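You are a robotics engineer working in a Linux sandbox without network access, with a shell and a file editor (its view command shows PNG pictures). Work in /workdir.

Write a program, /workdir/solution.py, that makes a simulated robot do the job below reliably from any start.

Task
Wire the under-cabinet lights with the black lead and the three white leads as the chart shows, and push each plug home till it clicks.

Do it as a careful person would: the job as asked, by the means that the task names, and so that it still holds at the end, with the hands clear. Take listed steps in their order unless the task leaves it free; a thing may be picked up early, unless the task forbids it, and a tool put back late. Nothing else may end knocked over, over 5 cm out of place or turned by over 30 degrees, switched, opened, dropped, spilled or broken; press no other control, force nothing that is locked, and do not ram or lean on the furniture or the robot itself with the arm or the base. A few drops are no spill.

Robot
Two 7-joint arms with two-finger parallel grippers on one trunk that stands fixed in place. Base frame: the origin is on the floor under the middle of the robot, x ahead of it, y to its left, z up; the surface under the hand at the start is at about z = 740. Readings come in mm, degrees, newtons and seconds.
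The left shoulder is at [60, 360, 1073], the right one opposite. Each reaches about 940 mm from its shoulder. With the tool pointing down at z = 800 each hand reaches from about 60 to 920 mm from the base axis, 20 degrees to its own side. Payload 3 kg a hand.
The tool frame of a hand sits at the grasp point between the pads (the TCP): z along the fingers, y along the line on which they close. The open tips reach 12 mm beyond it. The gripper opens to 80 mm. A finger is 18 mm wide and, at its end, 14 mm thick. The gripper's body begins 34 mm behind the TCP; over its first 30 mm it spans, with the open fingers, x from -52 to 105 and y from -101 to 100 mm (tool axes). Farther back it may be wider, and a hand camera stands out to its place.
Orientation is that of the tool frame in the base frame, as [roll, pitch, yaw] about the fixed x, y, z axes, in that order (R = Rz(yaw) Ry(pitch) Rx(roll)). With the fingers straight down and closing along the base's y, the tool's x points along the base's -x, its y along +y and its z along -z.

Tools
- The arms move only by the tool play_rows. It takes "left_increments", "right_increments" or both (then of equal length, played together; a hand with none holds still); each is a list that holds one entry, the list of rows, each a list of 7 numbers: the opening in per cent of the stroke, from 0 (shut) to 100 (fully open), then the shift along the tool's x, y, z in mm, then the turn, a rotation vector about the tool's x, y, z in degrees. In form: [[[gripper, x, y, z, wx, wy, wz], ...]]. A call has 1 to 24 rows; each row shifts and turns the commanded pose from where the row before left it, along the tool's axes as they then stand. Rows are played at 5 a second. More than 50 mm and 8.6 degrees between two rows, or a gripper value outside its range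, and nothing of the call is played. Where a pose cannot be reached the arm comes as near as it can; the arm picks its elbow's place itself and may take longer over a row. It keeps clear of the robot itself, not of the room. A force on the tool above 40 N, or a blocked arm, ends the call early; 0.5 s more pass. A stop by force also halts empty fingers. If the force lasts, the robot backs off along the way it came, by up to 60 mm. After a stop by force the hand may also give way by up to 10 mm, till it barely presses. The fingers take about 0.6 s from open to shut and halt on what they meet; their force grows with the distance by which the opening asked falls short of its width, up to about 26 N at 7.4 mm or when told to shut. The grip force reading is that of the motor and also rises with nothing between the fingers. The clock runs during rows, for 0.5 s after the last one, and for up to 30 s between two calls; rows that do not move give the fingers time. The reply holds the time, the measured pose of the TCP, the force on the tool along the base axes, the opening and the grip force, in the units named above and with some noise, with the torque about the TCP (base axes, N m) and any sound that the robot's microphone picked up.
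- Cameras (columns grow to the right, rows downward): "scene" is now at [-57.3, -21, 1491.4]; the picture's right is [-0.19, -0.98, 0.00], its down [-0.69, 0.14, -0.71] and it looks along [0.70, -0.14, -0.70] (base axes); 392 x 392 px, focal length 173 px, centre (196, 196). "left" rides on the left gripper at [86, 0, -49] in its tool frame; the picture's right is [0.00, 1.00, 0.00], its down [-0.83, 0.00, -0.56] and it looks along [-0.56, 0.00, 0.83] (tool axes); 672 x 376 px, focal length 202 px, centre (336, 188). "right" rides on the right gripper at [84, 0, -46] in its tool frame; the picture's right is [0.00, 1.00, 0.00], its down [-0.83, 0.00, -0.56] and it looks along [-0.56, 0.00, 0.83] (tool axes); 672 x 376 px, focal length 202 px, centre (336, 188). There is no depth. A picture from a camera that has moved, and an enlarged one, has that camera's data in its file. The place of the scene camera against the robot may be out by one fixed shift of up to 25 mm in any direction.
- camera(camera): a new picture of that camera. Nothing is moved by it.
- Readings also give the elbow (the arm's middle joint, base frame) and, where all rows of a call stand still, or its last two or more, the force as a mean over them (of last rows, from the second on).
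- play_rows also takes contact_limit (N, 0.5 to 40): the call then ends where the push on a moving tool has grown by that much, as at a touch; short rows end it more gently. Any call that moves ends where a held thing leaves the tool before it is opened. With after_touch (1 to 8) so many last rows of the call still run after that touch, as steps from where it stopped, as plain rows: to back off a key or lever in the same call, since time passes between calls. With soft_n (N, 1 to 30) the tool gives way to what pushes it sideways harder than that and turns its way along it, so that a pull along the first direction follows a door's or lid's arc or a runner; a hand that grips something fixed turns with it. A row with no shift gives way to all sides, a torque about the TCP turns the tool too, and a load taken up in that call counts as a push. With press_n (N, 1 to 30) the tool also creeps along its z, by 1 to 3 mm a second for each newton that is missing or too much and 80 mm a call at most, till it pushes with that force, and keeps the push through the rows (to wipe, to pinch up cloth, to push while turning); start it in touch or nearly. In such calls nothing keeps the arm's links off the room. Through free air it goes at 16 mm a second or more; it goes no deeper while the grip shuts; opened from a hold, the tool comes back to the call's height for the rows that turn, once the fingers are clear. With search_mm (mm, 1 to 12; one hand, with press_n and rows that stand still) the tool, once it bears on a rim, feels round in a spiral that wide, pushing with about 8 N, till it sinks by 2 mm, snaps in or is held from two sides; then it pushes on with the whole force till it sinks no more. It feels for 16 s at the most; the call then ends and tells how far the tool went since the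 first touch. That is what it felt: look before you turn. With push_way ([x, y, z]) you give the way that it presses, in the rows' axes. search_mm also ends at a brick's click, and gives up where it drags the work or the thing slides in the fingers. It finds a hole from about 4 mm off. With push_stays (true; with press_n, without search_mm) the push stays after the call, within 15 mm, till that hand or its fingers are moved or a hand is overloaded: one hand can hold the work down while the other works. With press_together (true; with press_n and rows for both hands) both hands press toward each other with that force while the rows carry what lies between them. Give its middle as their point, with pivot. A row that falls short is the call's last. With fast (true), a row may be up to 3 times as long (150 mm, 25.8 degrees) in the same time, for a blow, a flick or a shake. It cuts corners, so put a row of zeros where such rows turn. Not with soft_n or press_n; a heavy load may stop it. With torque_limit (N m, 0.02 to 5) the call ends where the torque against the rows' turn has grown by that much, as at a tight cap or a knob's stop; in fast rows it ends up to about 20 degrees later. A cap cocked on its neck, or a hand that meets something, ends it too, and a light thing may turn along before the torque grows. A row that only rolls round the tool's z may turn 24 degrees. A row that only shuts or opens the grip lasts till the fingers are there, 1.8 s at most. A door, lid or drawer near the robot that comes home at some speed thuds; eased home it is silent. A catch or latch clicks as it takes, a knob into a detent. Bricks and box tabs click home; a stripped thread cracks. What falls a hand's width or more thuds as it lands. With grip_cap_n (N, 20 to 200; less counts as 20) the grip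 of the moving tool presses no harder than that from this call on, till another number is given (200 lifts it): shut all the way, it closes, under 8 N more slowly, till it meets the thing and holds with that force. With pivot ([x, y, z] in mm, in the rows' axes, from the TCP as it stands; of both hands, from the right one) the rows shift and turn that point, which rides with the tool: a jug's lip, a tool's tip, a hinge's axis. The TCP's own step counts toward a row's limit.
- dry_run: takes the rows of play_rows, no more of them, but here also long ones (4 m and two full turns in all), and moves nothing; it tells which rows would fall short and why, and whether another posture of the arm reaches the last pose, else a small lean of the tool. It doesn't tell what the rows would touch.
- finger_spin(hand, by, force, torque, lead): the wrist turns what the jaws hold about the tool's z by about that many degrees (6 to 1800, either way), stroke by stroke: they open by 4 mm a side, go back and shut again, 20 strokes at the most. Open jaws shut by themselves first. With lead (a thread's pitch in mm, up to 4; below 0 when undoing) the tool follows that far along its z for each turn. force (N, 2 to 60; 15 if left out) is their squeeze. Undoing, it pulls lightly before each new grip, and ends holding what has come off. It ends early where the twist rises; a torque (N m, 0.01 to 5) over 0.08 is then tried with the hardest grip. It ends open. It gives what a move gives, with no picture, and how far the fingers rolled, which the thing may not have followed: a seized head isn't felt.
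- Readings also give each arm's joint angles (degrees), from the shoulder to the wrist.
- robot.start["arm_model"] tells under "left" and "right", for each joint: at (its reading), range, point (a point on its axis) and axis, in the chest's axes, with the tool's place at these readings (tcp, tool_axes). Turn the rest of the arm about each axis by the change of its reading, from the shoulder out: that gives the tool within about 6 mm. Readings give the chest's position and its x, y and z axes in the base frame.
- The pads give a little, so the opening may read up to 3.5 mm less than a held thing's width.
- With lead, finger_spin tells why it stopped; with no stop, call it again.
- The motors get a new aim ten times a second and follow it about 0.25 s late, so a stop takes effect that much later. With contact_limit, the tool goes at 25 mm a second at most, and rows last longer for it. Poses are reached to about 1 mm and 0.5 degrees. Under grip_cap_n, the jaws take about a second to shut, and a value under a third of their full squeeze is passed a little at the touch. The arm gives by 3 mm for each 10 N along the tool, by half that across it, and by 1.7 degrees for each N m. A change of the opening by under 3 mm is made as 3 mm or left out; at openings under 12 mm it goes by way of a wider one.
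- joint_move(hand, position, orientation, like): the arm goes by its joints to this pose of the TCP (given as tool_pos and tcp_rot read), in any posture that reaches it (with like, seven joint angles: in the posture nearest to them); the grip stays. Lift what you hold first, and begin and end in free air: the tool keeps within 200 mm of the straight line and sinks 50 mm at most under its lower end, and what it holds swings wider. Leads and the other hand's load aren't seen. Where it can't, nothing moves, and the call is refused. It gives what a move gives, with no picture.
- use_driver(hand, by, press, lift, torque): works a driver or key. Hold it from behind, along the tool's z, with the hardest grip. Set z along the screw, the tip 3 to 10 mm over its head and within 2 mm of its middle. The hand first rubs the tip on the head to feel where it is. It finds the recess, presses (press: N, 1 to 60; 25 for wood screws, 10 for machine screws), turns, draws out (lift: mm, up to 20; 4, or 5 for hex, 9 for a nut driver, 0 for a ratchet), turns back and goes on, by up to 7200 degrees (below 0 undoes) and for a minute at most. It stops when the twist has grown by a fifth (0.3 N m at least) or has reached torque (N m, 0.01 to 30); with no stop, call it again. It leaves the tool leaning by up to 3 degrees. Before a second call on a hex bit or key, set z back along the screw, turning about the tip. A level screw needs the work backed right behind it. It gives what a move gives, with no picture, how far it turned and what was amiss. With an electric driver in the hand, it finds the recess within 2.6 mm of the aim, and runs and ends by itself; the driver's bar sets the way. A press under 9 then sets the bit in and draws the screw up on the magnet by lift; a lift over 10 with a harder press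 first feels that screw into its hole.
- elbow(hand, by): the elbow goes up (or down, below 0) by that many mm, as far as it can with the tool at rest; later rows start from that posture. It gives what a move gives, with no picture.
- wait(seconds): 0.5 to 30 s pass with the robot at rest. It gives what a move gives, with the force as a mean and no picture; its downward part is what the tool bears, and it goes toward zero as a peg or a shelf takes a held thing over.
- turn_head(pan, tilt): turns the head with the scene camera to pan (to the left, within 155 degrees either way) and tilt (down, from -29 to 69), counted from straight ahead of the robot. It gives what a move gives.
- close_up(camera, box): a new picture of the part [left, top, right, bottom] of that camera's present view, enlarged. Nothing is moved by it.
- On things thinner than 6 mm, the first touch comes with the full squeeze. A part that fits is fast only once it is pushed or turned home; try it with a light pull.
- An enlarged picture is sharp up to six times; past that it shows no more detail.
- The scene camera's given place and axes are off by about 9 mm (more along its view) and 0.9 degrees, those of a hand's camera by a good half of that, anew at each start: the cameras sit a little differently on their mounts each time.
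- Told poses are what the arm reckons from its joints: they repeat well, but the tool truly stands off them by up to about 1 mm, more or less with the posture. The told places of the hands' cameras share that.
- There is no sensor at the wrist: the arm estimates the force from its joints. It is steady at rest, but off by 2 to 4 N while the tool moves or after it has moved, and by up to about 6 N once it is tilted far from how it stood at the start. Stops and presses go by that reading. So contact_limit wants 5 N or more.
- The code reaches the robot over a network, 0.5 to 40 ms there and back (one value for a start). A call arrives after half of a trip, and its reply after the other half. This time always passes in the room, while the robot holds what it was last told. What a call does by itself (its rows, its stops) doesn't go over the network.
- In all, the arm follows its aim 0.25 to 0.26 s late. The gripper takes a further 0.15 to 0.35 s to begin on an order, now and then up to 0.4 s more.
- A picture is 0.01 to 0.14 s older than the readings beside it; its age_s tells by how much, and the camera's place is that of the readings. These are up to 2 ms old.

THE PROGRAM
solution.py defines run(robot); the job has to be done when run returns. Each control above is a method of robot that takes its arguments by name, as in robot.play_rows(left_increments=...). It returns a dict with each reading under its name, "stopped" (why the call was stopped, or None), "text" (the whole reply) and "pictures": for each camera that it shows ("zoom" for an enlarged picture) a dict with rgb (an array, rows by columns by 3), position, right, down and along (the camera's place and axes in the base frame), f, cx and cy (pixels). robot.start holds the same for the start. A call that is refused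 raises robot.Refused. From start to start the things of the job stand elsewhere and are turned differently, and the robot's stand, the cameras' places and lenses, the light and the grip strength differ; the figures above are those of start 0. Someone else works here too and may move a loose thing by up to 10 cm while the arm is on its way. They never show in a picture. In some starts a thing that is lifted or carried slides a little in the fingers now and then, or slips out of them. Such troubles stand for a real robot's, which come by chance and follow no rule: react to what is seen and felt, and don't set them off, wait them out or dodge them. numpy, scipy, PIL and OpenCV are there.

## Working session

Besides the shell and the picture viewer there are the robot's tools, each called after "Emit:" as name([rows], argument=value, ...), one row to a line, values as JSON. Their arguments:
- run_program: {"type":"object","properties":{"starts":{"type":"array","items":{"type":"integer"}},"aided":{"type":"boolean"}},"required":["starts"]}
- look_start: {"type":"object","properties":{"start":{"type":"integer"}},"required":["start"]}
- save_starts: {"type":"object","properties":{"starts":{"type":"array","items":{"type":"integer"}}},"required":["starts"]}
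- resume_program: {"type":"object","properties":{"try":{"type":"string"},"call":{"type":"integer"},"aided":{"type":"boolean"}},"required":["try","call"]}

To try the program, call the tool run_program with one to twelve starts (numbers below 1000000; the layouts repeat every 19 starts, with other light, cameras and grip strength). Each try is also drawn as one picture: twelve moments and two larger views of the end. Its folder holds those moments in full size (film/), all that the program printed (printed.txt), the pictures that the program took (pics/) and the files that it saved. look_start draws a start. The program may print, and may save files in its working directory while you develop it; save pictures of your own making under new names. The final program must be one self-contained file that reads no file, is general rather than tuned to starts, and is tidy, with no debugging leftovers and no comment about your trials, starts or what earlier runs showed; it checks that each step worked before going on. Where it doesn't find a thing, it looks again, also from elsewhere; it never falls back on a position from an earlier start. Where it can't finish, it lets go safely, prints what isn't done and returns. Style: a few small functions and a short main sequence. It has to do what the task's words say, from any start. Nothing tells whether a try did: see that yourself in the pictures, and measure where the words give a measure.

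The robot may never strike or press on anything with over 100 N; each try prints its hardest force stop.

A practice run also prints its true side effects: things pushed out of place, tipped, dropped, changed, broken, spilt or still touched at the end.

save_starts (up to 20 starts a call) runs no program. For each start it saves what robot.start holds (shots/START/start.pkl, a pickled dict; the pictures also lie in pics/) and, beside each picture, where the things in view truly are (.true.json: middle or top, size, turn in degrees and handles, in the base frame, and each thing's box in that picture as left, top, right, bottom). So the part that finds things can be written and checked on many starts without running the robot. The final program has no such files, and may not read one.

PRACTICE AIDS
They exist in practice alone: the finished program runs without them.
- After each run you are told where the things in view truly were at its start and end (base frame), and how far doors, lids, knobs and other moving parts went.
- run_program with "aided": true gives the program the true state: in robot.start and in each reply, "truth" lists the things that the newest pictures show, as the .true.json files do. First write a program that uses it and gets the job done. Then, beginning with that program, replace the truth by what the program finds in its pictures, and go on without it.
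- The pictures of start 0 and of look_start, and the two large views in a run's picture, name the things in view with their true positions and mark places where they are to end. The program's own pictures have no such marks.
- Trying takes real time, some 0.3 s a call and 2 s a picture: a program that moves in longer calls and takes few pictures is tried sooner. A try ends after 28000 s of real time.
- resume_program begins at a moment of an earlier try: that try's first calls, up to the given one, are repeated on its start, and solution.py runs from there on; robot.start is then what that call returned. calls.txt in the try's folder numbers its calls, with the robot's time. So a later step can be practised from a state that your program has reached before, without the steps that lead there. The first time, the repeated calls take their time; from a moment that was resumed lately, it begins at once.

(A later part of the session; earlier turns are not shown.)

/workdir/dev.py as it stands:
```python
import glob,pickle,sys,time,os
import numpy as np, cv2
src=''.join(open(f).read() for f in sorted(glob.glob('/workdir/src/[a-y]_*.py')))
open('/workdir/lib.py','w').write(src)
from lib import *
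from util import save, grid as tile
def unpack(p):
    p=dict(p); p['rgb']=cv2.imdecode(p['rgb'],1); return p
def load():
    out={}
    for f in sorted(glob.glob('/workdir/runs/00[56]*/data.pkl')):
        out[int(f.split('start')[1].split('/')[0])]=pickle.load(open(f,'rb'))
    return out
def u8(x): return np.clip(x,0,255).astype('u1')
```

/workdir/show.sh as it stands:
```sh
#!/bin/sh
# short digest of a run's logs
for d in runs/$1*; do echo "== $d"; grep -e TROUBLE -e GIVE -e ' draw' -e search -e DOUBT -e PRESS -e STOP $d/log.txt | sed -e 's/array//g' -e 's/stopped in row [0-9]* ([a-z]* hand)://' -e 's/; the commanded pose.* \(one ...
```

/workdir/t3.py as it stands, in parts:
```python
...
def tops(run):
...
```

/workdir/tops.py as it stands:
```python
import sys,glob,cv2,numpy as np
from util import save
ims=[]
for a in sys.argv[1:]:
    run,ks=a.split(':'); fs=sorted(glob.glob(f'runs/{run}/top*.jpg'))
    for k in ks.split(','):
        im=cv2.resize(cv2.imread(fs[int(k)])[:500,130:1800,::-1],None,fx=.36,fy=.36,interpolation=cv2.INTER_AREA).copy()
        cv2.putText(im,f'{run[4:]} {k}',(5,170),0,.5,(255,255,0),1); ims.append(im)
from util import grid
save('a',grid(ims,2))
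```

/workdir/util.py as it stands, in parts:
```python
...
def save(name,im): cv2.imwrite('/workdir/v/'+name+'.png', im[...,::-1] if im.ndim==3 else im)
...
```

Emit:
run_program(starts=[88,89,90,91,92,93,94,95,97,102,105,106])

```text
start 88: the program ran to its end; ended at 582 s after 306 calls; force stops 0; side effects: none; picture: runs/016_start88/film.png
truly, at the start (base frame, mm): black lead middle [750.0, 129.0, 743.0]; black plug middle [744.0, 285.0, 746.0], turned -11.0 degrees; black plug middle [756.0, -26.0, 746.0], turned -77.0 degrees; white lead middle [687.0, -75.0, 743.0]; white plug middle [711.0, 160.0, 746.0], turned 60.0 degrees; white plug middle [663.0, -309.0, 746.0], turned 94.0 degrees; white lead middle [725.0, 65.0, 743.0]; white plug middle [707.0, 300.0, 746.0], turned 91.0 degrees; white plug middle [743.0, -171.0, 746.0], turned 102.0 degrees; white lead middle [673.0, 141.0, 743.0]; white plug middle [702.0, 375.0, 746.0], turned 55.0 degrees; white plug middle [644.0, -93.0, 746.0], turned 93.0 degrees; toe kick clip middle [731.0, 517.0, 755.0], turned -80.0 degrees; leveling foot middle [673.0, 602.0, 759.0], turned -90.0 degrees; toe kick clip middle [856.0, 512.0, 755.0], turned -105.0 degrees; leveling foot middle [758.0, 602.0, 759.0], turned -90.0 degrees
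truly, at the end (base frame, mm): black lead middle [698.0, 199.0, 762.0]; black plug middle [781.0, 245.0, 776.0], turned -4.0 degrees; black plug middle [781.0, 162.0, 776.0], turned 75.0 degrees; white lead middle [691.0, -102.0, 758.0]; white plug middle [781.0, 63.0, 776.0], turned 87.0 degrees; white plug middle [781.0, -265.0, 776.0], turned 112.0 degrees; white lead middle [679.0, -27.0, 754.0]; white plug middle [781.0, 108.0, 776.0], turned 63.0 degrees; white plug middle [781.0, -170.0, 776.0], turned -106.0 degrees; white lead middle [659.0, -38.0, 756.0]; white plug middle [781.0, 18.0, 776.0], turned -153.0 degrees; white plug middle [781.0, -75.0, 776.0], turned 154.0 degrees; leveling foot middle [673.0, 602.0, 759.0], turned -90.0 degrees; toe kick clip middle [731.0, 517.0, 755.0], turned -80.0 degrees; leveling foot middle [758.0, 602.0, 759.0], turned -90.0 degrees
left []

start 89: the program ran to its end; ended at 656 s after 335 calls; force stops 0; side effects: none; picture: runs/016_start89/film.png
truly, at the start (base frame, mm): black lead middle [699.0, 120.0, 743.0]; black plug middle [682.0, 275.0, 746.0], turned 90.0 degrees; black plug middle [700.0, -35.0, 746.0], turned 141.0 degrees; white lead middle [679.0, -127.0, 747.0]; white plug middle [685.0, 106.0, 747.0], turned -82.0 degrees; white plug middle [657.0, -360.0, 746.0], turned 144.0 degrees; white lead middle [723.0, -143.0, 743.0]; white plug middle [722.0, 91.0, 746.0], turned 174.0 degrees; white plug middle [714.0, -378.0, 746.0], turned 132.0 degrees; white lead middle [669.0, 39.0, 743.0]; white plug middle [641.0, 273.0, 746.0], turned 39.0 degrees; white plug middle [701.0, -194.0, 746.0], turned 103.0 degrees; toe kick clip middle [681.0, 467.0, 755.0], turned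 -80.0 degrees; leveling foot middle [623.0, 552.0, 759.0], turned -90.0 degrees; leveling foot middle [708.0, 552.0, 759.0], turned -90.0 degrees
truly, at the end (base frame, mm): black lead middle [648.0, 149.0, 762.0]; black plug middle [731.0, 195.0, 776.0], turned 74.0 degrees; black plug middle [731.0, 112.0, 776.0], turned -140.0 degrees; white lead middle [627.0, -85.0, 759.0]; white plug middle [731.0, 58.0, 776.0], turned 71.0 degrees; white plug middle [731.0, -220.0, 776.0], turned 102.0 degrees; white lead middle [643.0, -156.0, 755.0]; white plug middle [731.0, 13.0, 776.0], turned 0.0 degrees; white plug middle [731.0, -315.0, 776.0], turned -161.0 degrees; white lead middle [610.0, -66.0, 755.0]; white plug middle [731.0, -32.0, 776.0], turned -161.0 degrees; white plug middle [731.0, -125.0, 776.0], turned 98.0 degrees; leveling foot middle [623.0, 552.0, 759.0], turned -90.0 degrees; toe kick clip middle [681.0, 467.0, 755.0], turned -80.0 degrees; leveling foot middle [708.0, 552.0, 759.0], turned -90.0 degrees; leveling foot middle [793.0, 552.0, 759.0], turned -90.0 degrees
left []

start 90: the program ran to its end; ended at 608 s after 322 calls; force stops 0; side effects: none; picture: runs/016_start90/film.png
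truly, at the start (base frame, mm): black lead middle [701.0, 85.0, 743.0]; black plug middle [694.0, 240.0, 746.0], turned -8.0 degrees; black plug middle [708.0, -71.0, 746.0], turned -77.0 degrees; white lead middle [677.0, -68.0, 743.0]; white plug middle [672.0, 167.0, 746.0], turned 82.0 degrees; white plug middle [684.0, -304.0, 746.0], turned 109.0 degrees; white lead middle [621.0, -54.0, 744.0]; white plug middle [659.0, 177.0, 746.0], turned -27.0 degrees; white plug middle [629.0, -286.0, 746.0], turned 166.0 degrees; white lead middle [641.0, 16.0, 744.0]; white plug middle [605.0, 242.0, 746.0], turned 28.0 degrees; white plug middle [734.0, -199.0, 746.0], turned -57.0 degrees; toe kick clip middle [681.0, 467.0, 755.0], turned -80.0 degrees
truly, at the end (base frame, mm): black lead middle [648.0, 149.0, 761.0]; black plug middle [731.0, 195.0, 776.0], turned 14.0 degrees; black plug middle [731.0, 112.0, 776.0], turned 98.0 degrees; white lead middle [643.0, -153.0, 755.0]; white plug middle [731.0, 13.0, 776.0], turned 84.0 degrees; white plug middle [731.0, -315.0, 776.0], turned 96.0 degrees; white lead middle [627.0, -84.0, 758.0]; white plug middle [731.0, 58.0, 776.0], turned 84.0 degrees; white plug middle [731.0, -220.0, 776.0], turned 130.0 degrees; white lead middle [609.0, -82.0, 754.0]; white plug middle [731.0, -32.0, 776.0], turned -28.0 degrees; white plug middle [731.0, -125.0, 776.0], turned 106.0 degrees; leveling foot middle [623.0, 552.0, 759.0], turned -90.0 degrees; toe kick clip middle [681.0, 467.0, 755.0], turned -80.0 degrees; leveling foot middle [708.0, 552.0, 759.0], turned -90.0 degrees; toe kick clip middle [806.0, 462.0, 755.0], turned -105.0 degrees
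left []

start 91: the program ran to its end; ended at 578 s after 308 calls; force stops 0; side effects: none; picture: runs/016_start91/film.png
truly, at the start (base frame, mm): black lead middle [697.0, 99.0, 743.0]; black plug middle [694.0, 255.0, 746.0], turned -14.0 degrees; black plug middle [713.0, -55.0, 746.0], turned -173.0 degrees; white lead middle [686.0, -120.0, 743.0]; white plug middle [678.0, 115.0, 746.0], turned 36.0 degrees; white plug middle [700.0, -356.0, 746.0], turned 70.0 degrees; white lead middle [624.0, -79.0, 743.0]; white plug middle [620.0, 157.0, 746.0], turned 63.0 degrees; white plug middle [629.0, -315.0, 746.0], turned 102.0 degrees; white lead middle [594.0, 19.0, 743.0]; white plug middle [613.0, 254.0, 746.0], turned 57.0 degrees; white plug middle [575.0, -216.0, 746.0], turned 96.0 degrees
truly, at the end (base frame, mm): black lead middle [647.0, 149.0, 763.0]; black plug middle [731.0, 195.0, 776.0], turned -126.0 degrees; black plug middle [731.0, 112.0, 776.0], turned 94.0 degrees; white lead middle [642.0, -153.0, 755.0]; white plug middle [731.0, 13.0, 776.0], turned 78.0 degrees; white plug middle [731.0, -315.0, 776.0], turned -101.0 degrees; white lead middle [627.0, -83.0, 755.0]; white plug middle [731.0, 58.0, 776.0], turned 12.0 degrees; white plug middle [731.0, -220.0, 776.0], turned -174.0 degrees; white lead middle [609.0, -88.0, 756.0]; white plug middle [731.0, -32.0, 776.0], turned -168.0 degrees; white plug middle [731.0, -125.0, 776.0], turned 141.0 degrees; leveling foot middle [623.0, 552.0, 759.0], turned -90.0 degrees; toe kick clip middle [681.0, 467.0, 755.0], turned -80.0 degrees; leveling foot middle [708.0, 552.0, 759.0], turned -90.0 degrees; toe kick clip middle [806.0, 462.0, 755.0],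 turned -105.0 degrees
left []

start 92: the program ran to its end; ended at 681 s after 347 calls; force stops 0; side effects: none; picture: runs/016_start92/film.png
truly, at the start (base frame, mm): black lead middle [691.0, 54.0, 744.0]; black plug middle [695.0, 209.0, 746.0], turned 61.0 degrees; black plug middle [709.0, -100.0, 746.0], turned -78.0 degrees; white lead middle [639.0, -125.0, 743.0]; white plug middle [655.0, 111.0, 746.0], turned 58.0 degrees; white plug middle [623.0, -360.0, 746.0], turned 97.0 degrees; white lead middle [698.0, -129.0, 743.0]; white plug middle [683.0, 106.0, 748.0], turned 5.0 degrees; white plug middle [716.0, -364.0, 746.0], turned 177.0 degrees; white lead middle [641.0, 127.0, 743.0]; white plug middle [692.0, 357.0, 746.0], turned 73.0 degrees; white plug middle [590.0, -103.0, 746.0], turned 93.0 degrees; toe kick clip middle [681.0, 467.0, 755.0], turned -80.0 degrees
truly, at the end (base frame, mm): black lead middle [648.0, 149.0, 762.0]; black plug middle [731.0, 195.0, 776.0], turned -96.0 degrees; black plug middle [731.0, 112.0, 776.0], turned 134.0 degrees; white lead middle [628.0, -83.0, 755.0]; white plug middle [731.0, 58.0, 776.0], turned 89.0 degrees; white plug middle [731.0, -220.0, 776.0], turned 174.0 degrees; white lead middle [646.0, -145.0, 754.0]; white plug middle [731.0, 13.0, 776.0], turned 92.0 degrees; white plug middle [731.0, -315.0, 776.0], turned 90.0 degrees; white lead middle [609.0, -88.0, 756.0]; white plug middle [731.0, -32.0, 776.0], turned 162.0 degrees; white plug middle [731.0, -125.0, 776.0], turned -141.0 degrees; leveling foot middle [623.0, 552.0, 759.0], turned -90.0 degrees; toe kick clip middle [681.0, 467.0, 755.0], turned -80.0 degrees; leveling foot middle [708.0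, 552.0, 759.0], turned -90.0 degrees; leveling foot middle [793.0, 552.0, 759.0], turned -90.0 degrees
left []

start 93: the program ran to its end; ended at 519 s after 270 calls; force stops 0; side effects: ul plug0a on the floor; ul plug0b on the floor; picture: runs/016_start93/film.png
truly, at the start (base frame, mm): black lead middle [686.0, 67.0, 745.0]; black plug middle [673.0, 222.0, 746.0], turned -88.0 degrees; black plug middle [701.0, -88.0, 746.0], turned 145.0 degrees; white lead middle [719.0, -54.0, 743.0]; white plug middle [721.0, 181.0, 746.0], turned 60.0 degrees; white plug middle [717.0, -290.0, 746.0], turned 98.0 degrees; white lead middle [680.0, 79.0, 743.0]; white plug middle [721.0, 311.0, 746.0], turned 44.0 degrees; white plug middle [646.0, -154.0, 746.0], turned 107.0 degrees; white lead middle [603.0, 101.0, 743.0]; white plug middle [614.0, 336.0, 746.0], turned 59.0 degrees; white plug middle [591.0, -135.0, 746.0], turned 98.0 degrees; toe kick clip middle [681.0, 467.0, 755.0], turned -80.0 degrees
truly, at the end (base frame, mm): black lead middle [509.0, 25.0, 4.0]; black plug middle [597.0, -101.0, 6.0], turned 119.0 degrees; black plug middle [403.0, 138.0, 6.0], turned 148.0 degrees; white lead middle [642.0, -151.0, 755.0]; white plug middle [731.0, 13.0, 776.0], turned -83.0 degrees; white plug middle [731.0, -315.0, 776.0], turned -101.0 degrees; white lead middle [627.0, -79.0, 754.0]; white plug middle [731.0, 58.0, 775.0], turned 24.0 degrees; white plug middle [731.0, -220.0, 776.0], turned 102.0 degrees; white lead middle [594.0, 6.0, 752.0]; white plug middle [598.0, 222.0, 746.0], turned -12.0 degrees; white plug middle [731.0, -125.0, 776.0], turned -133.0 degrees; leveling foot middle [623.0, 552.0, 759.0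], turned -90.0 degrees; toe kick clip middle [681.0, 467.0, 755.0], turned -80.0 degrees; leveling foot middle [708.0, 552.0, 759.0], turned -90.0 degrees; leveling foot middle [793.0, 552.0, 759.0], turned -90.0 degrees
left ['OUT', 'IN', '3']

start 94: the program ran to its end; ended at 571 s after 309 calls; force stops 0; side effects: none; picture: runs/016_start94/film.png
truly, at the start (base frame, mm): black lead middle [712.0, 111.0, 743.0]; black plug middle [707.0, 267.0, 746.0], turned -11.0 degrees; black plug middle [717.0, -44.0, 746.0], turned -77.0 degrees; white lead middle [668.0, -16.0, 743.0]; white plug middle [673.0, 220.0, 746.0], turned 61.0 degrees; white plug middle [663.0, -252.0, 746.0], turned 99.0 degrees; white lead middle [631.0, -43.0, 743.0]; white plug middle [639.0, 193.0, 746.0], turned 60.0 degrees; white plug middle [623.0, -278.0, 746.0], turned 99.0 degrees; white lead middle [618.0, 111.0, 743.0]; white plug middle [625.0, 346.0, 746.0], turned 60.0 degrees; white plug middle [611.0, -125.0, 746.0], turned 99.0 degrees; toe kick clip middle [681.0, 467.0, 755.0], turned -80.0 degrees; toe kick clip middle [806.0, 462.0, 755.0], turned -105.0 degrees
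truly, at the end (base frame, mm): black lead middle [647.0, 149.0, 762.0]; black plug middle [731.0, 195.0, 776.0], turned -77.0 degrees; black plug middle [731.0, 112.0, 776.0], turned -97.0 degrees; white lead middle [628.0, -80.0, 754.0]; white plug middle [731.0, 58.0, 776.0], turned -80.0 degrees; white plug middle [731.0, -220.0, 776.0], turned 103.0 degrees; white lead middle [641.0, -153.0, 759.0]; white plug middle [731.0, 13.0, 776.0], turned -63.0 degrees; white plug middle [731.0, -315.0, 776.0], turned -123.0 degrees; white lead middle [609.0, -88.0, 756.0]; white plug middle [731.0, -32.0, 776.0], turned -57.0 degrees; white plug middle [731.0, -125.0, 776.0], turned -136.0 degrees; leveling foot middle [623.0, 552.0, 759.0], turned -90.0 degrees; toe kick clip middle [681.0, 467.0, 755.0], turned -80.0 degrees; leveling foot middle [708.0, 552.0, 759.0], turned -90.0 degrees; leveling foot middle [793.0, 552.0, 759.0], turned -90.0 degrees
left []

start 95: the program ran to its end; ended at 622 s after 326 calls; force stops 0; side effects: none; picture: runs/016_start95/film.png
truly, at the start (base frame, mm): black lead middle [689.0, 110.0, 743.0]; black plug middle [688.0, 266.0, 746.0], turned 23.0 degrees; black plug middle [691.0, -46.0, 746.0], turned 93.0 degrees; white lead middle [659.0, -82.0, 744.0]; white plug middle [680.0, 151.0, 746.0], turned 140.0 degrees; white plug middle [669.0, -311.0, 746.0], turned -164.0 degrees; white lead middle [676.0, -139.0, 743.0]; white plug middle [623.0, 91.0, 746.0], turned -75.0 degrees; white plug middle [725.0, -369.0, 746.0], turned 79.0 degrees; white lead middle [620.0, 3.0, 743.0]; white plug middle [647.0, 237.0, 746.0], turned -99.0 degrees; white plug middle [592.0, -231.0, 746.0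], turned 84.0 degrees; toe kick clip middle [681.0, 467.0, 755.0], turned -80.0 degrees; leveling foot middle [623.0, 552.0, 759.0], turned -90.0 degrees
truly, at the end (base frame, mm): black lead middle [648.0, 149.0, 761.0]; black plug middle [731.0, 195.0, 776.0], turned -72.0 degrees; black plug middle [731.0, 112.0, 776.0], turned 106.0 degrees; white lead middle [634.0, -88.0, 756.0]; white plug middle [731.0, 58.0, 776.0], turned 123.0 degrees; white plug middle [731.0, -220.0, 776.0], turned 100.0 degrees; white lead middle [640.0, -149.0, 756.0]; white plug middle [731.0, 13.0, 776.0], turned -80.0 degrees; white plug middle [731.0, -315.0, 776.0], turned 98.0 degrees; white lead middle [609.0, -88.0, 756.0]; white plug middle [731.0, -32.0, 776.0], turned 81.0 degrees; white plug middle [731.0, -125.0, 776.0], turned -134.0 degrees; leveling foot middle [623.0, 552.0, 759.0], turned -90.0 degrees; toe kick clip middle [681.0, 467.0, 755.0], turned -80.0 degrees; leveling foot middle [708.0, 552.0, 759.0], turned -90.0 degrees; leveling foot middle [793.0, 552.0, 759.0], turned -90.0 degrees
left []

start 97: the program ran to its end; ended at 716 s after 362 calls; force stops 0; side effects: none; picture: runs/016_start97/film.png
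truly, at the start (base frame, mm): black lead middle [697.0, 120.0, 745.0]; black plug middle [717.0, 274.0, 746.0], turned 123.0 degrees; black plug middle [648.0, -26.0, 746.0], turned -117.0 degrees; white lead middle [665.0, -85.0, 743.0]; white plug middle [657.0, 151.0, 746.0], turned 66.0 degrees; white plug middle [672.0, -320.0, 746.0], turned 100.0 degrees; white lead middle [688.0, 51.0, 743.0]; white plug middle [657.0, 285.0, 746.0], turned 3.0 degrees; white plug middle [718.0, -183.0, 746.0], turned -3.0 degrees; white lead middle [597.0, 85.0, 743.0]; white plug middle [614.0, 320.0, 746.0], turned 58.0 degrees; white plug middle [581.0, -150.0, 746.0], turned 97.0 degrees; toe kick clip middle [681.0, 517.0, 755.0], turned -80.0 degrees; leveling foot middle [623.0, 602.0, 759.0], turned -90.0 degrees
truly, at the end (base frame, mm): black lead middle [648.0, 199.0, 762.0]; black plug middle [731.0, 245.0, 776.0], turned -12.0 degrees; black plug middle [731.0, 162.0, 776.0], turned 171.0 degrees; white lead middle [644.0, -98.0, 757.0]; white plug middle [731.0, 63.0, 776.0], turned -99.0 degrees; white plug middle [731.0, -265.0, 776.0], turned 103.0 degrees; white lead middle [629.0, -27.0, 754.0]; white plug middle [731.0, 108.0, 776.0], turned -43.0 degrees; white plug middle [731.0, -170.0, 776.0], turned 116.0 degrees; white lead middle [609.0, -37.0, 756.0]; white plug middle [731.0, 18.0, 776.0], turned -89.0 degrees; white plug middle [731.0, -75.0, 776.0], turned -139.0 degrees; leveling foot middle [623.0, 602.0, 759.0], turned -90.0 degrees; toe kick clip middle [681.0, 517.0, 755.0], turned -80.0 degrees; leveling foot middle [708.0, 602.0, 759.0], turned -90.0 degrees; toe kick clip middle [806.0, 512.0, 755.0], turned -105.0 degrees
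left []

start 102: the program ran to its end; ended at 622 s after 323 calls; force stops 0; side effects: none; picture: runs/016_start102/film.png
truly, at the start (base frame, mm): black lead middle [693.0, 59.0, 743.0]; black plug middle [680.0, 214.0, 746.0], turned -7.0 degrees; black plug middle [706.0, -97.0, 746.0], turned -71.0 degrees; white lead middle [630.0, -125.0, 743.0]; white plug middle [660.0, 108.0, 746.0], turned 93.0 degrees; white plug middle [603.0, -358.0, 746.0], turned -55.0 degrees; white lead middle [655.0, -6.0, 744.0]; white plug middle [628.0, 228.0, 746.0], turned 80.0 degrees; white plug middle [669.0, -241.0, 746.0], turned 101.0 degrees; white lead middle [682.0, 46.0, 743.0]; white plug middle [662.0, 281.0, 746.0], turned 68.0 degrees; white plug middle [702.0, -189.0, 746.0], turned 103.0 degrees; toe kick clip middle [681.0, 467.0, 755.0], turned -80.0 degrees
truly, at the end (base frame, mm): black lead middle [648.0, 149.0, 762.0]; black plug middle [731.0, 195.0, 776.0], turned -18.0 degrees; black plug middle [731.0, 112.0, 776.0], turned 100.0 degrees; white lead middle [640.0, -153.0, 758.0]; white plug middle [730.0, 13.0, 775.0], turned 25.0 degrees; white plug middle [730.0, -315.0, 775.0], turned 178.0 degrees; white lead middle [627.0, -84.0, 758.0]; white plug middle [731.0, 58.0, 776.0], turned -48.0 degrees; white plug middle [731.0, -220.0, 776.0], turned 106.0 degrees; white lead middle [615.0, -48.0, 756.0]; white plug middle [730.0, -32.0, 775.0], turned 11.0 degrees; white plug middle [731.0, -125.0, 776.0], turned 106.0 degrees; leveling foot middle [623.0, 552.0, 759.0], turned -90.0 degrees; toe kick clip middle [681.0, 467.0, 755.0], turned -80.0 degrees; leveling foot middle [708.0, 552.0, 759.0], turned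 -90.0 degrees; leveling foot middle [793.0, 552.0, 759.0], turned -90.0 degrees
left []

start 105: the program ran to its end; ended at 584 s after 310 calls; force stops 0; side effects: none; picture: runs/016_start105/film.png
truly, at the start (base frame, mm): black lead middle [756.0, 126.0, 743.0]; black plug middle [762.0, 282.0, 746.0], turned -15.0 degrees; black plug middle [750.0, -29.0, 746.0], turned -81.0 degrees; white lead middle [711.0, 20.0, 744.0]; white plug middle [724.0, 254.0, 747.0], turned -100.0 degrees; white plug middle [715.0, -215.0, 746.0], turned 170.0 degrees; white lead middle [675.0, -9.0, 743.0]; white plug middle [671.0, 227.0, 746.0], turned 63.0 degrees; white plug middle [679.0, -245.0, 746.0], turned 102.0 degrees; white lead middle [717.0, 87.0, 743.0]; white plug middle [695.0, 321.0, 746.0], turned -178.0 degrees; white plug middle [736.0, -148.0, 746.0], turned 34.0 degrees; toe kick clip middle [731.0, 517.0, 755.0], turned -80.0 degrees
truly, at the end (base frame, mm): black lead middle [697.0, 199.0, 763.0]; black plug middle [781.0, 245.0, 776.0], turned -66.0 degrees; black plug middle [781.0, 162.0, 776.0], turned -102.0 degrees; white lead middle [682.0, -21.0, 758.0]; white plug middle [781.0, 108.0, 776.0], turned 107.0 degrees; white plug middle [781.0, -170.0, 776.0], turned 153.0 degrees; white lead middle [691.0, -101.0, 758.0]; white plug middle [781.0, 63.0, 776.0], turned 61.0 degrees; white plug middle [780.0, -265.0, 776.0], turned 159.0 degrees; white lead middle [682.0, 19.0, 761.0]; white plug middle [781.0, 18.0, 776.0], turned 99.0 degrees; white plug middle [781.0, -75.0, 776.0], turned 112.0 degrees; leveling foot middle [673.0, 602.0, 759.0], turned -90.0 degrees; toe kick clip middle [731.0,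 517.0, 755.0], turned -80.0 degrees; leveling foot middle [758.0, 602.0, 759.0], turned -90.0 degrees
left []

start 106: the program ran to its end; ended at 654 s after 334 calls; force stops 0; side effects: none; picture: runs/016_start106/film.png
truly, at the start (base frame, mm): black lead middle [719.0, 8.0, 743.0]; black plug middle [721.0, 164.0, 746.0], turned -54.0 degrees; black plug middle [717.0, -148.0, 746.0], turned -74.0 degrees; white lead middle [694.0, -105.0, 743.0]; white plug middle [690.0, 131.0, 746.0], turned -16.0 degrees; white plug middle [700.0, -340.0, 746.0], turned 141.0 degrees; white lead middle [669.0, 2.0, 743.0]; white plug middle [631.0, 235.0, 746.0], turned 16.0 degrees; white plug middle [706.0, -230.0, 746.0], turned -82.0 degrees; white lead middle [581.0, -26.0, 743.0]; white plug middle [576.0, 210.0, 746.0], turned 63.0 degrees; white plug middle [586.0, -262.0, 746.0], turned 102.0 degrees; toe kick clip middle [681.0, 467.0, 755.0], turned -80.0 degrees; toe kick clip middle [806.0, 462.0, 755.0], turned -105.0 degrees; leveling foot middle [623.0, 552.0, 759.0], turned -90.0 degrees; leveling foot middle [708.0, 552.0, 759.0], turned -90.0 degrees
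truly, at the end (base frame, mm): black lead middle [648.0, 149.0, 762.0]; black plug middle [731.0, 195.0, 776.0], turned -129.0 degrees; black plug middle [731.0, 112.0, 776.0], turned -176.0 degrees; white lead middle [642.0, -153.0, 755.0]; white plug middle [731.0, 13.0, 776.0], turned 81.0 degrees; white plug middle [731.0, -315.0, 776.0], turned -97.0 degrees; white lead middle [610.0, -66.0, 755.0]; white plug middle [731.0, -32.0, 776.0], turned -122.0 degrees; white plug middle [730.0, -125.0, 776.0], turned 104.0 degrees; white lead middle [627.0, -85.0, 759.0]; white plug middle [731.0, 58.0, 776.0], turned -12.0 degrees; white plug middle [731.0, -220.0, 776.0], turned 156.0 degrees; leveling foot middle [623.0, 552.0, 759.0], turned -90.0 degrees; toe kick clip middle [681.0, 467.0, 755.0], turned -80.0 degrees; leveling foot middle [708.0, 552.0, 759.0], turned -90.0 degrees; leveling foot middle [793.0, 552.0, 759.0], turned -90.0 degrees
left []
```

```bash
cd /workdir && cp -r src src_v16 && ./show.sh 016 | cut -c1-120; grep -e option -e grip -e " down" runs/016_start93/log.txt; rm -f v/a.png; ls runs/016_start93/top* | wc -l; python3 tops.py 016_start93:0,1,2,3,4,5,6,7
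```

```text
== runs/016_start102
 draw A ('slide', 'right', 0, ([ -42., -157.]), ([ -50., -137.]), ([ -47., -137.]), -86, 14, 29)
 draw IN ('draw_by_plug', 'left', 65, ([-65., 246.]), ([-140., 426.]), ([-54., 127.]), -83, 23, 11)
 drawn None 11.2
== runs/016_start105
 draw IN ('draw_by_plug', 'left', 65, ([-33., 263.]), ([-120., 413.]), ([-37., 120.]), -91, 13, 8)
 drawn None 11.2
== runs/016_start106
 draw A ('slide', 'right', 0, ([ -37., -199.]), ([-100., -199.]), ([ -97., -199.]), -82, 31, 27)
 draw IN None
 draw OUT ('slide', 'left', 0, ([-23., 195.]), ([-65., 195.]), ([-62., 195.]), 88, 86, 14)
 draw IN ('draw_by_plug', 'left', 65, ([-65., 196.]), ([-140., 421.]), ([-58., 120.]), -77, 17, 11)
 drawn None 11.2
== runs/016_start88
 draw IN ('draw_by_plug', 'left', 65, ([-51., 267.]), ([-120., 417.]), ([-43., 118.]), -88, 12, 10)
 drawn None 11.2
== runs/016_start89
 draw 2 ('slide', 'left', 0, ([-23., 123.]), ([-65., 83.]), ([-62., 83.]), 96, -2, 7)
 draw A ('slide', 'right', 0, ([ -43., -162.]), ([ -60., -172.]), ([ -57., -172.]), -88, 103, 32)
 draw IN ('draw_by_plug', 'left', 65, ([-62., 302.]), ([-110., 422.]), ([-64., 119.]), -90, 11, 15)
 drawn None 11.2
== runs/016_start90
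 draw A ('slide', 'right', 0, ([ -14., -167.]), ([ -50., -147.]), ([ -44., -147.]), -70, 60, 26)
 draw IN ('draw_by_plug', 'left', 65, ([-51., 272.]), ([-100., 422.]), ([-41., 117.]), -88, 10, 10)
 drawn None 11.3
== runs/016_start91
 draw IN ('draw_by_plug', 'left', 65, ([-51., 287.]), ([-100., 422.]), ([-47., 118.]), -88, 11, 12)
 drawn None 11.4
== runs/016_start92
 draw C ('slide', 'right', 0, ([ -28., -332.]), ([ -65., -332.]), ([ -62., -332.]), -86, 25, 14)
 draw 2 ('slide', 'left', 0, ([-62., 131.]), ([-80., 101.]), ([-77., 101.]), 96, 20, 29)
 draw 1 ('slide', 'left', 0, ([-81., 180.]), ([-90., 160.]), ([-87., 160.]), 68, 6, 24)
 draw IN ('draw_by_plug', 'left', 65, ([-57., 211.]), ([-110., 421.]), ([-94., 117.]), -98, 11, 12)
 drawn None 11.2
== runs/016_start93
 draw C ('slide', 'right', 0, ([ -28., -259.]), ([ -65., -259.]), ([ -62., -259.]), -90, 102, 14)
 draw 2 ('slide', 'left', 0, ([-24., 211.]), ([-65., 191.]), ([-62., 191.]), 88, 7, 9)
DOUBT 0.7414355032443112
DOUBT 31.625710549977455
DOUBT 0.846429684262958
 draw 1 ('slide', 'left', 0, ([-69., 213.]), ([-50., 183.]), ([-47., 183.]), 74, 11, 27)
DOUBT inf
DOUBT inf
DOUBT inf
GIVE UP not all plugs are to be seen
== runs/016_start94
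 draw IN ('draw_by_plug', 'left', 65, ([-38., 299.]), ([-140., 464.]), ([-34., 176.]), -84, 69, 4)
 drawn None 11.2
== runs/016_start95
 draw C ('slide', 'right', 0, ([ -19., -337.]), ([ -65., -337.]), ([ -62., -337.]), -78, 24, 13)
 draw IN ('draw_by_plug', 'left', 64, ([-56., 296.]), ([-120., 416.]), ([-53., 119.]), -90, 11, 13)
 drawn None 10.9
== runs/016_start97
 draw B ('slide', 'right', 0, ([ -26., -201.]), ([ -60., -201.]), ([ -57., -201.]), -84, 68, 14)
DOUBT 15.42547670368274
DOUBT 15.69218535467234
DOUBT 15.439331797070636
DOUBT 15.249736841907293
DOUBT 14.93745638078937
DOUBT 15.19271178198391
 draw OUT ('slide', 'left', 0, ([-31., 239.]), ([-65., 239.]), ([-62., 239.]), 76, 111, 15)
 draw IN ('draw_by_plug', 'left', 65, ([-61., 241.]), ([-130., 421.]), ([-65., 120.]), -94, 11, 13)
 drawn None 11.2
 option A right [-153. -103.] -94 23 23 free
 down 10.5 False [-0.1  0.7 -0.6] [-0.6  0.2  0.3]
 grip 11.2 26.1 9.9
 option B right [ -99. -122.] -100 26 26 free
 down 10.5 False [ 0.1  0.  -0.4] [0.2 0.8 0.8]
 grip 11.5 25.9 10.1
 option C right [ -65. -272.] -100 72 72 free
 down 10.5 False [ 0.5  0.1 -0.2] [0.9 1.9 1.4]
 grip 11.2 25.8 10.3
 option 2 left [-34. 112.] 94 63 -1 free
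 down 13.0 False [-0.5  0.1 -0.2] [ 0.1  1.8 -0.4]
 grip 11.2 26.3 13.3
 option 1 left [-69. 213.] 74 -12 -12 False
 option 1 left [-50. 185.] 70 4 -10 free
 down 13.0 False [ 0.6 -0.4  0.6] [-0.6  1.1  1.8]
 grip 11.5 26.3 13.2
13
```

View /workdir/v/a.png

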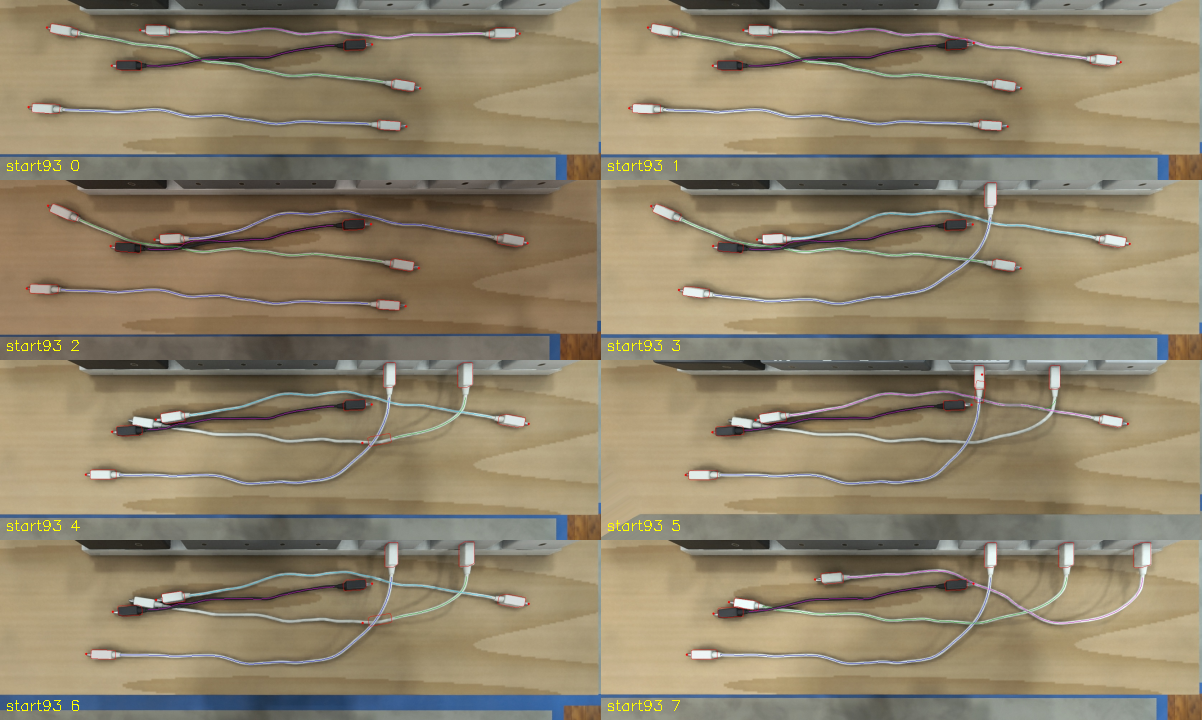

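```bash
cd /workdir && grep -e survey -e join runs/016_start93/log.txt | sed -n 17,44p | cut -c1-140; rm -f v/a.png; python3 tops.py 016_start93:8,9,10,11 016_start97:5,6 016_start92:4,5
```

```text
 survey white [('A', -0.5), ('B', -0.5)] [0.87, 0.85, 0.78, 0.42]
  join white [2, 41, 2] [3, 15, 1] 39.0
 survey black [] [0.81, 0.78]
  join black [4] [1] inf
 survey white [('A', -0.5), ('B', -0.5)] [0.89, 0.84, 0.77, 0.43]
  join white [2, 72, 2] [3, 15, 1] 39.0
 survey black [] [0.81, 0.76]
  join black [4] [1] inf
 survey white [('A', 0.0), ('B', -1.0)] [0.86, 0.84, 0.77, 0.42]
  join white [2, 41, 2] [3, 15, 1] 38.0
 survey black [] [0.79, 0.77]
  join black [4] [1] inf
 survey white [('A', -0.5), ('B', -0.5), ('C', -0.5)] [0.86, 0.86, 0.84]
  join white [2, 5, 4] [0, 15, 15] 94.0
 survey black [] [0.82, 0.77]
  join black [1] [1] inf
 survey white [('2', -1.0), ('A', -1.0), ('B', -1.0), ('C', -1.0)] [0.86, 0.83]
  join white [4, 2, 4] [0, 1, 5] 106.0
 survey black [] [0.8, 0.75]
  join black [1] [1] inf
 survey white [('2', -1.0), ('A', -1.5), ('B', -1.5), ('C', -1.5)] [0.86, 0.84]
  join white [4, 2, 3] [0, 0, 9] 119.0
 survey black [] [0.8, 0.76]
  join black [2] [1] inf
 survey white [('1', -0.5), ('2', -0.5), ('A', -1.0), ('B', -1.0), ('C', -1.0)] [0.85]
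  join white [4, 3, 3] [0, 0, 9] inf
 survey black [] [0.35]
 survey white [('1', 0.0), ('2', -0.5), ('A', -0.5), ('B', -1.0), ('C', -1.0)] [0.88]
```

View /workdir/v/a.png

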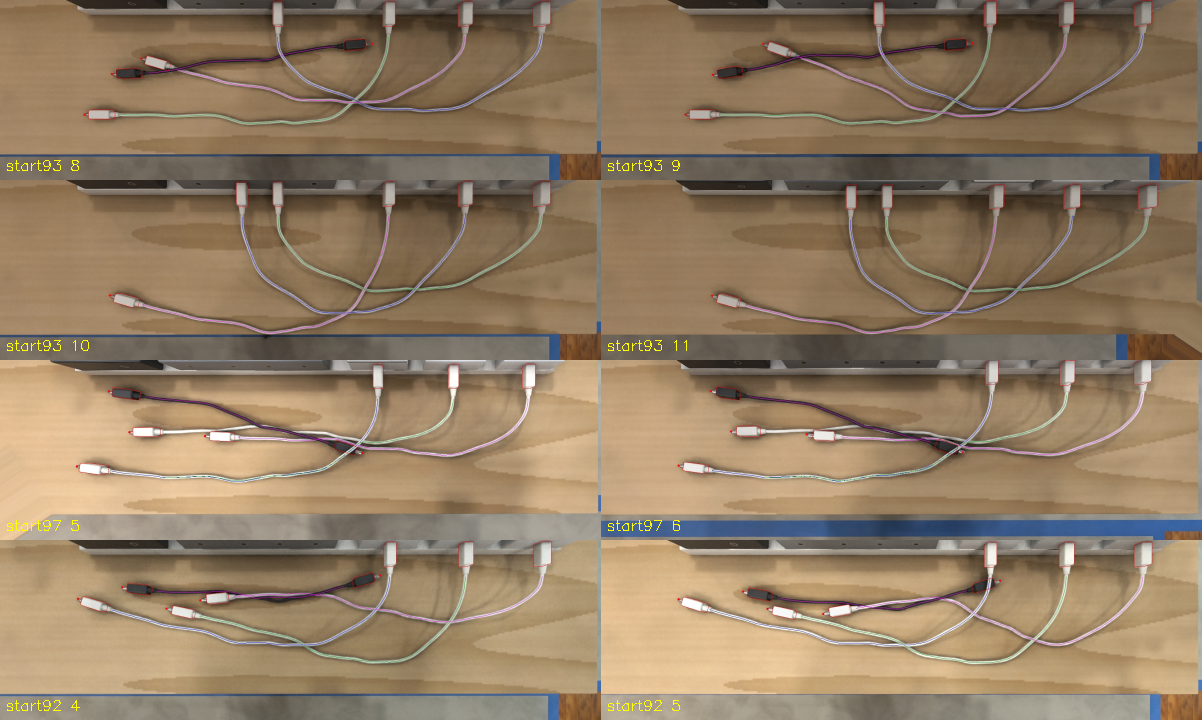

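```bash
cd /workdir && grep -e survey -e join -e option runs/016_start97/log.txt | sed -n 14,40p | cut -c1-140; python3 - <<'E'
import cv2,glob,numpy as np
from util import *
from t3 import *
ims=[]
for run,k,box in (('016_start97',3,(300,100,1300,400)),('016_start97',5,(300,100,1300,400)),('016_start93',4,(300,80,1300,380))):
    T,_=tops(run); top=T[k][1]
    im=u8(top.rgb)[box[1]:box[3],box[0]:box[2]]
    ims.append(im)
save('a',tile(ims,1))
E
```

```text
 option B right [ -57. -201.] -88 81 -6 free
 survey white [('A', -1.5), ('B', -1.5)] [0.86, 0.86, 0.85, 0.75]
  join white [2, 6, 6] [0, 11, 0] 128.0
 survey black [] [0.78, 0.76]
  join black [1] [2] inf
 option C right [ -72. -338.] -88 130 130 free
 survey white [('A', -1.5), ('B', -0.5), ('C', -1.5)] [0.86, 0.85, 0.76]
  join white [2, 55, 4] [0, 0, 3] 96.0
 survey black [] [0.77, 0.73]
  join black [2] [1] inf
 survey white [('A', -1.0), ('B', -1.0), ('C', -1.5)] [0.85, 0.82, 0.76]
  join white [2, 56, 4] [0, 0, 3] 93.0
 survey black [] [0.79, 0.75]
  join black [1] [0] inf
 survey white [('A', -2.0), ('B', -1.0), ('C', -2.0)] [0.87, 0.86, 0.77]
  join white [2, 55, 4] [0, 0, 3] 95.0
 survey black [] [0.77, 0.7]
  join black [2] [1] inf
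 option 2 left [-86. 124.] 86 34 3 free
 survey white [('2', -0.5), ('A', -1.0), ('B', -1.0), ('C', -0.5)] [0.88, 0.85]
  join white [5, 2, 55] [0, 1, 1] 112.0
 survey black [] [0.8, 0.8]
  join black [2] [11] inf
 survey white [('2', 0.0), ('A', -0.5), ('B', -1.0), ('C', -1.0)] [0.89, 0.88]
  join white [5, 2, 55] [0, 1, 1] 111.0
 survey black [] [0.81, 0.77]
  join black [2] [11] inf
```

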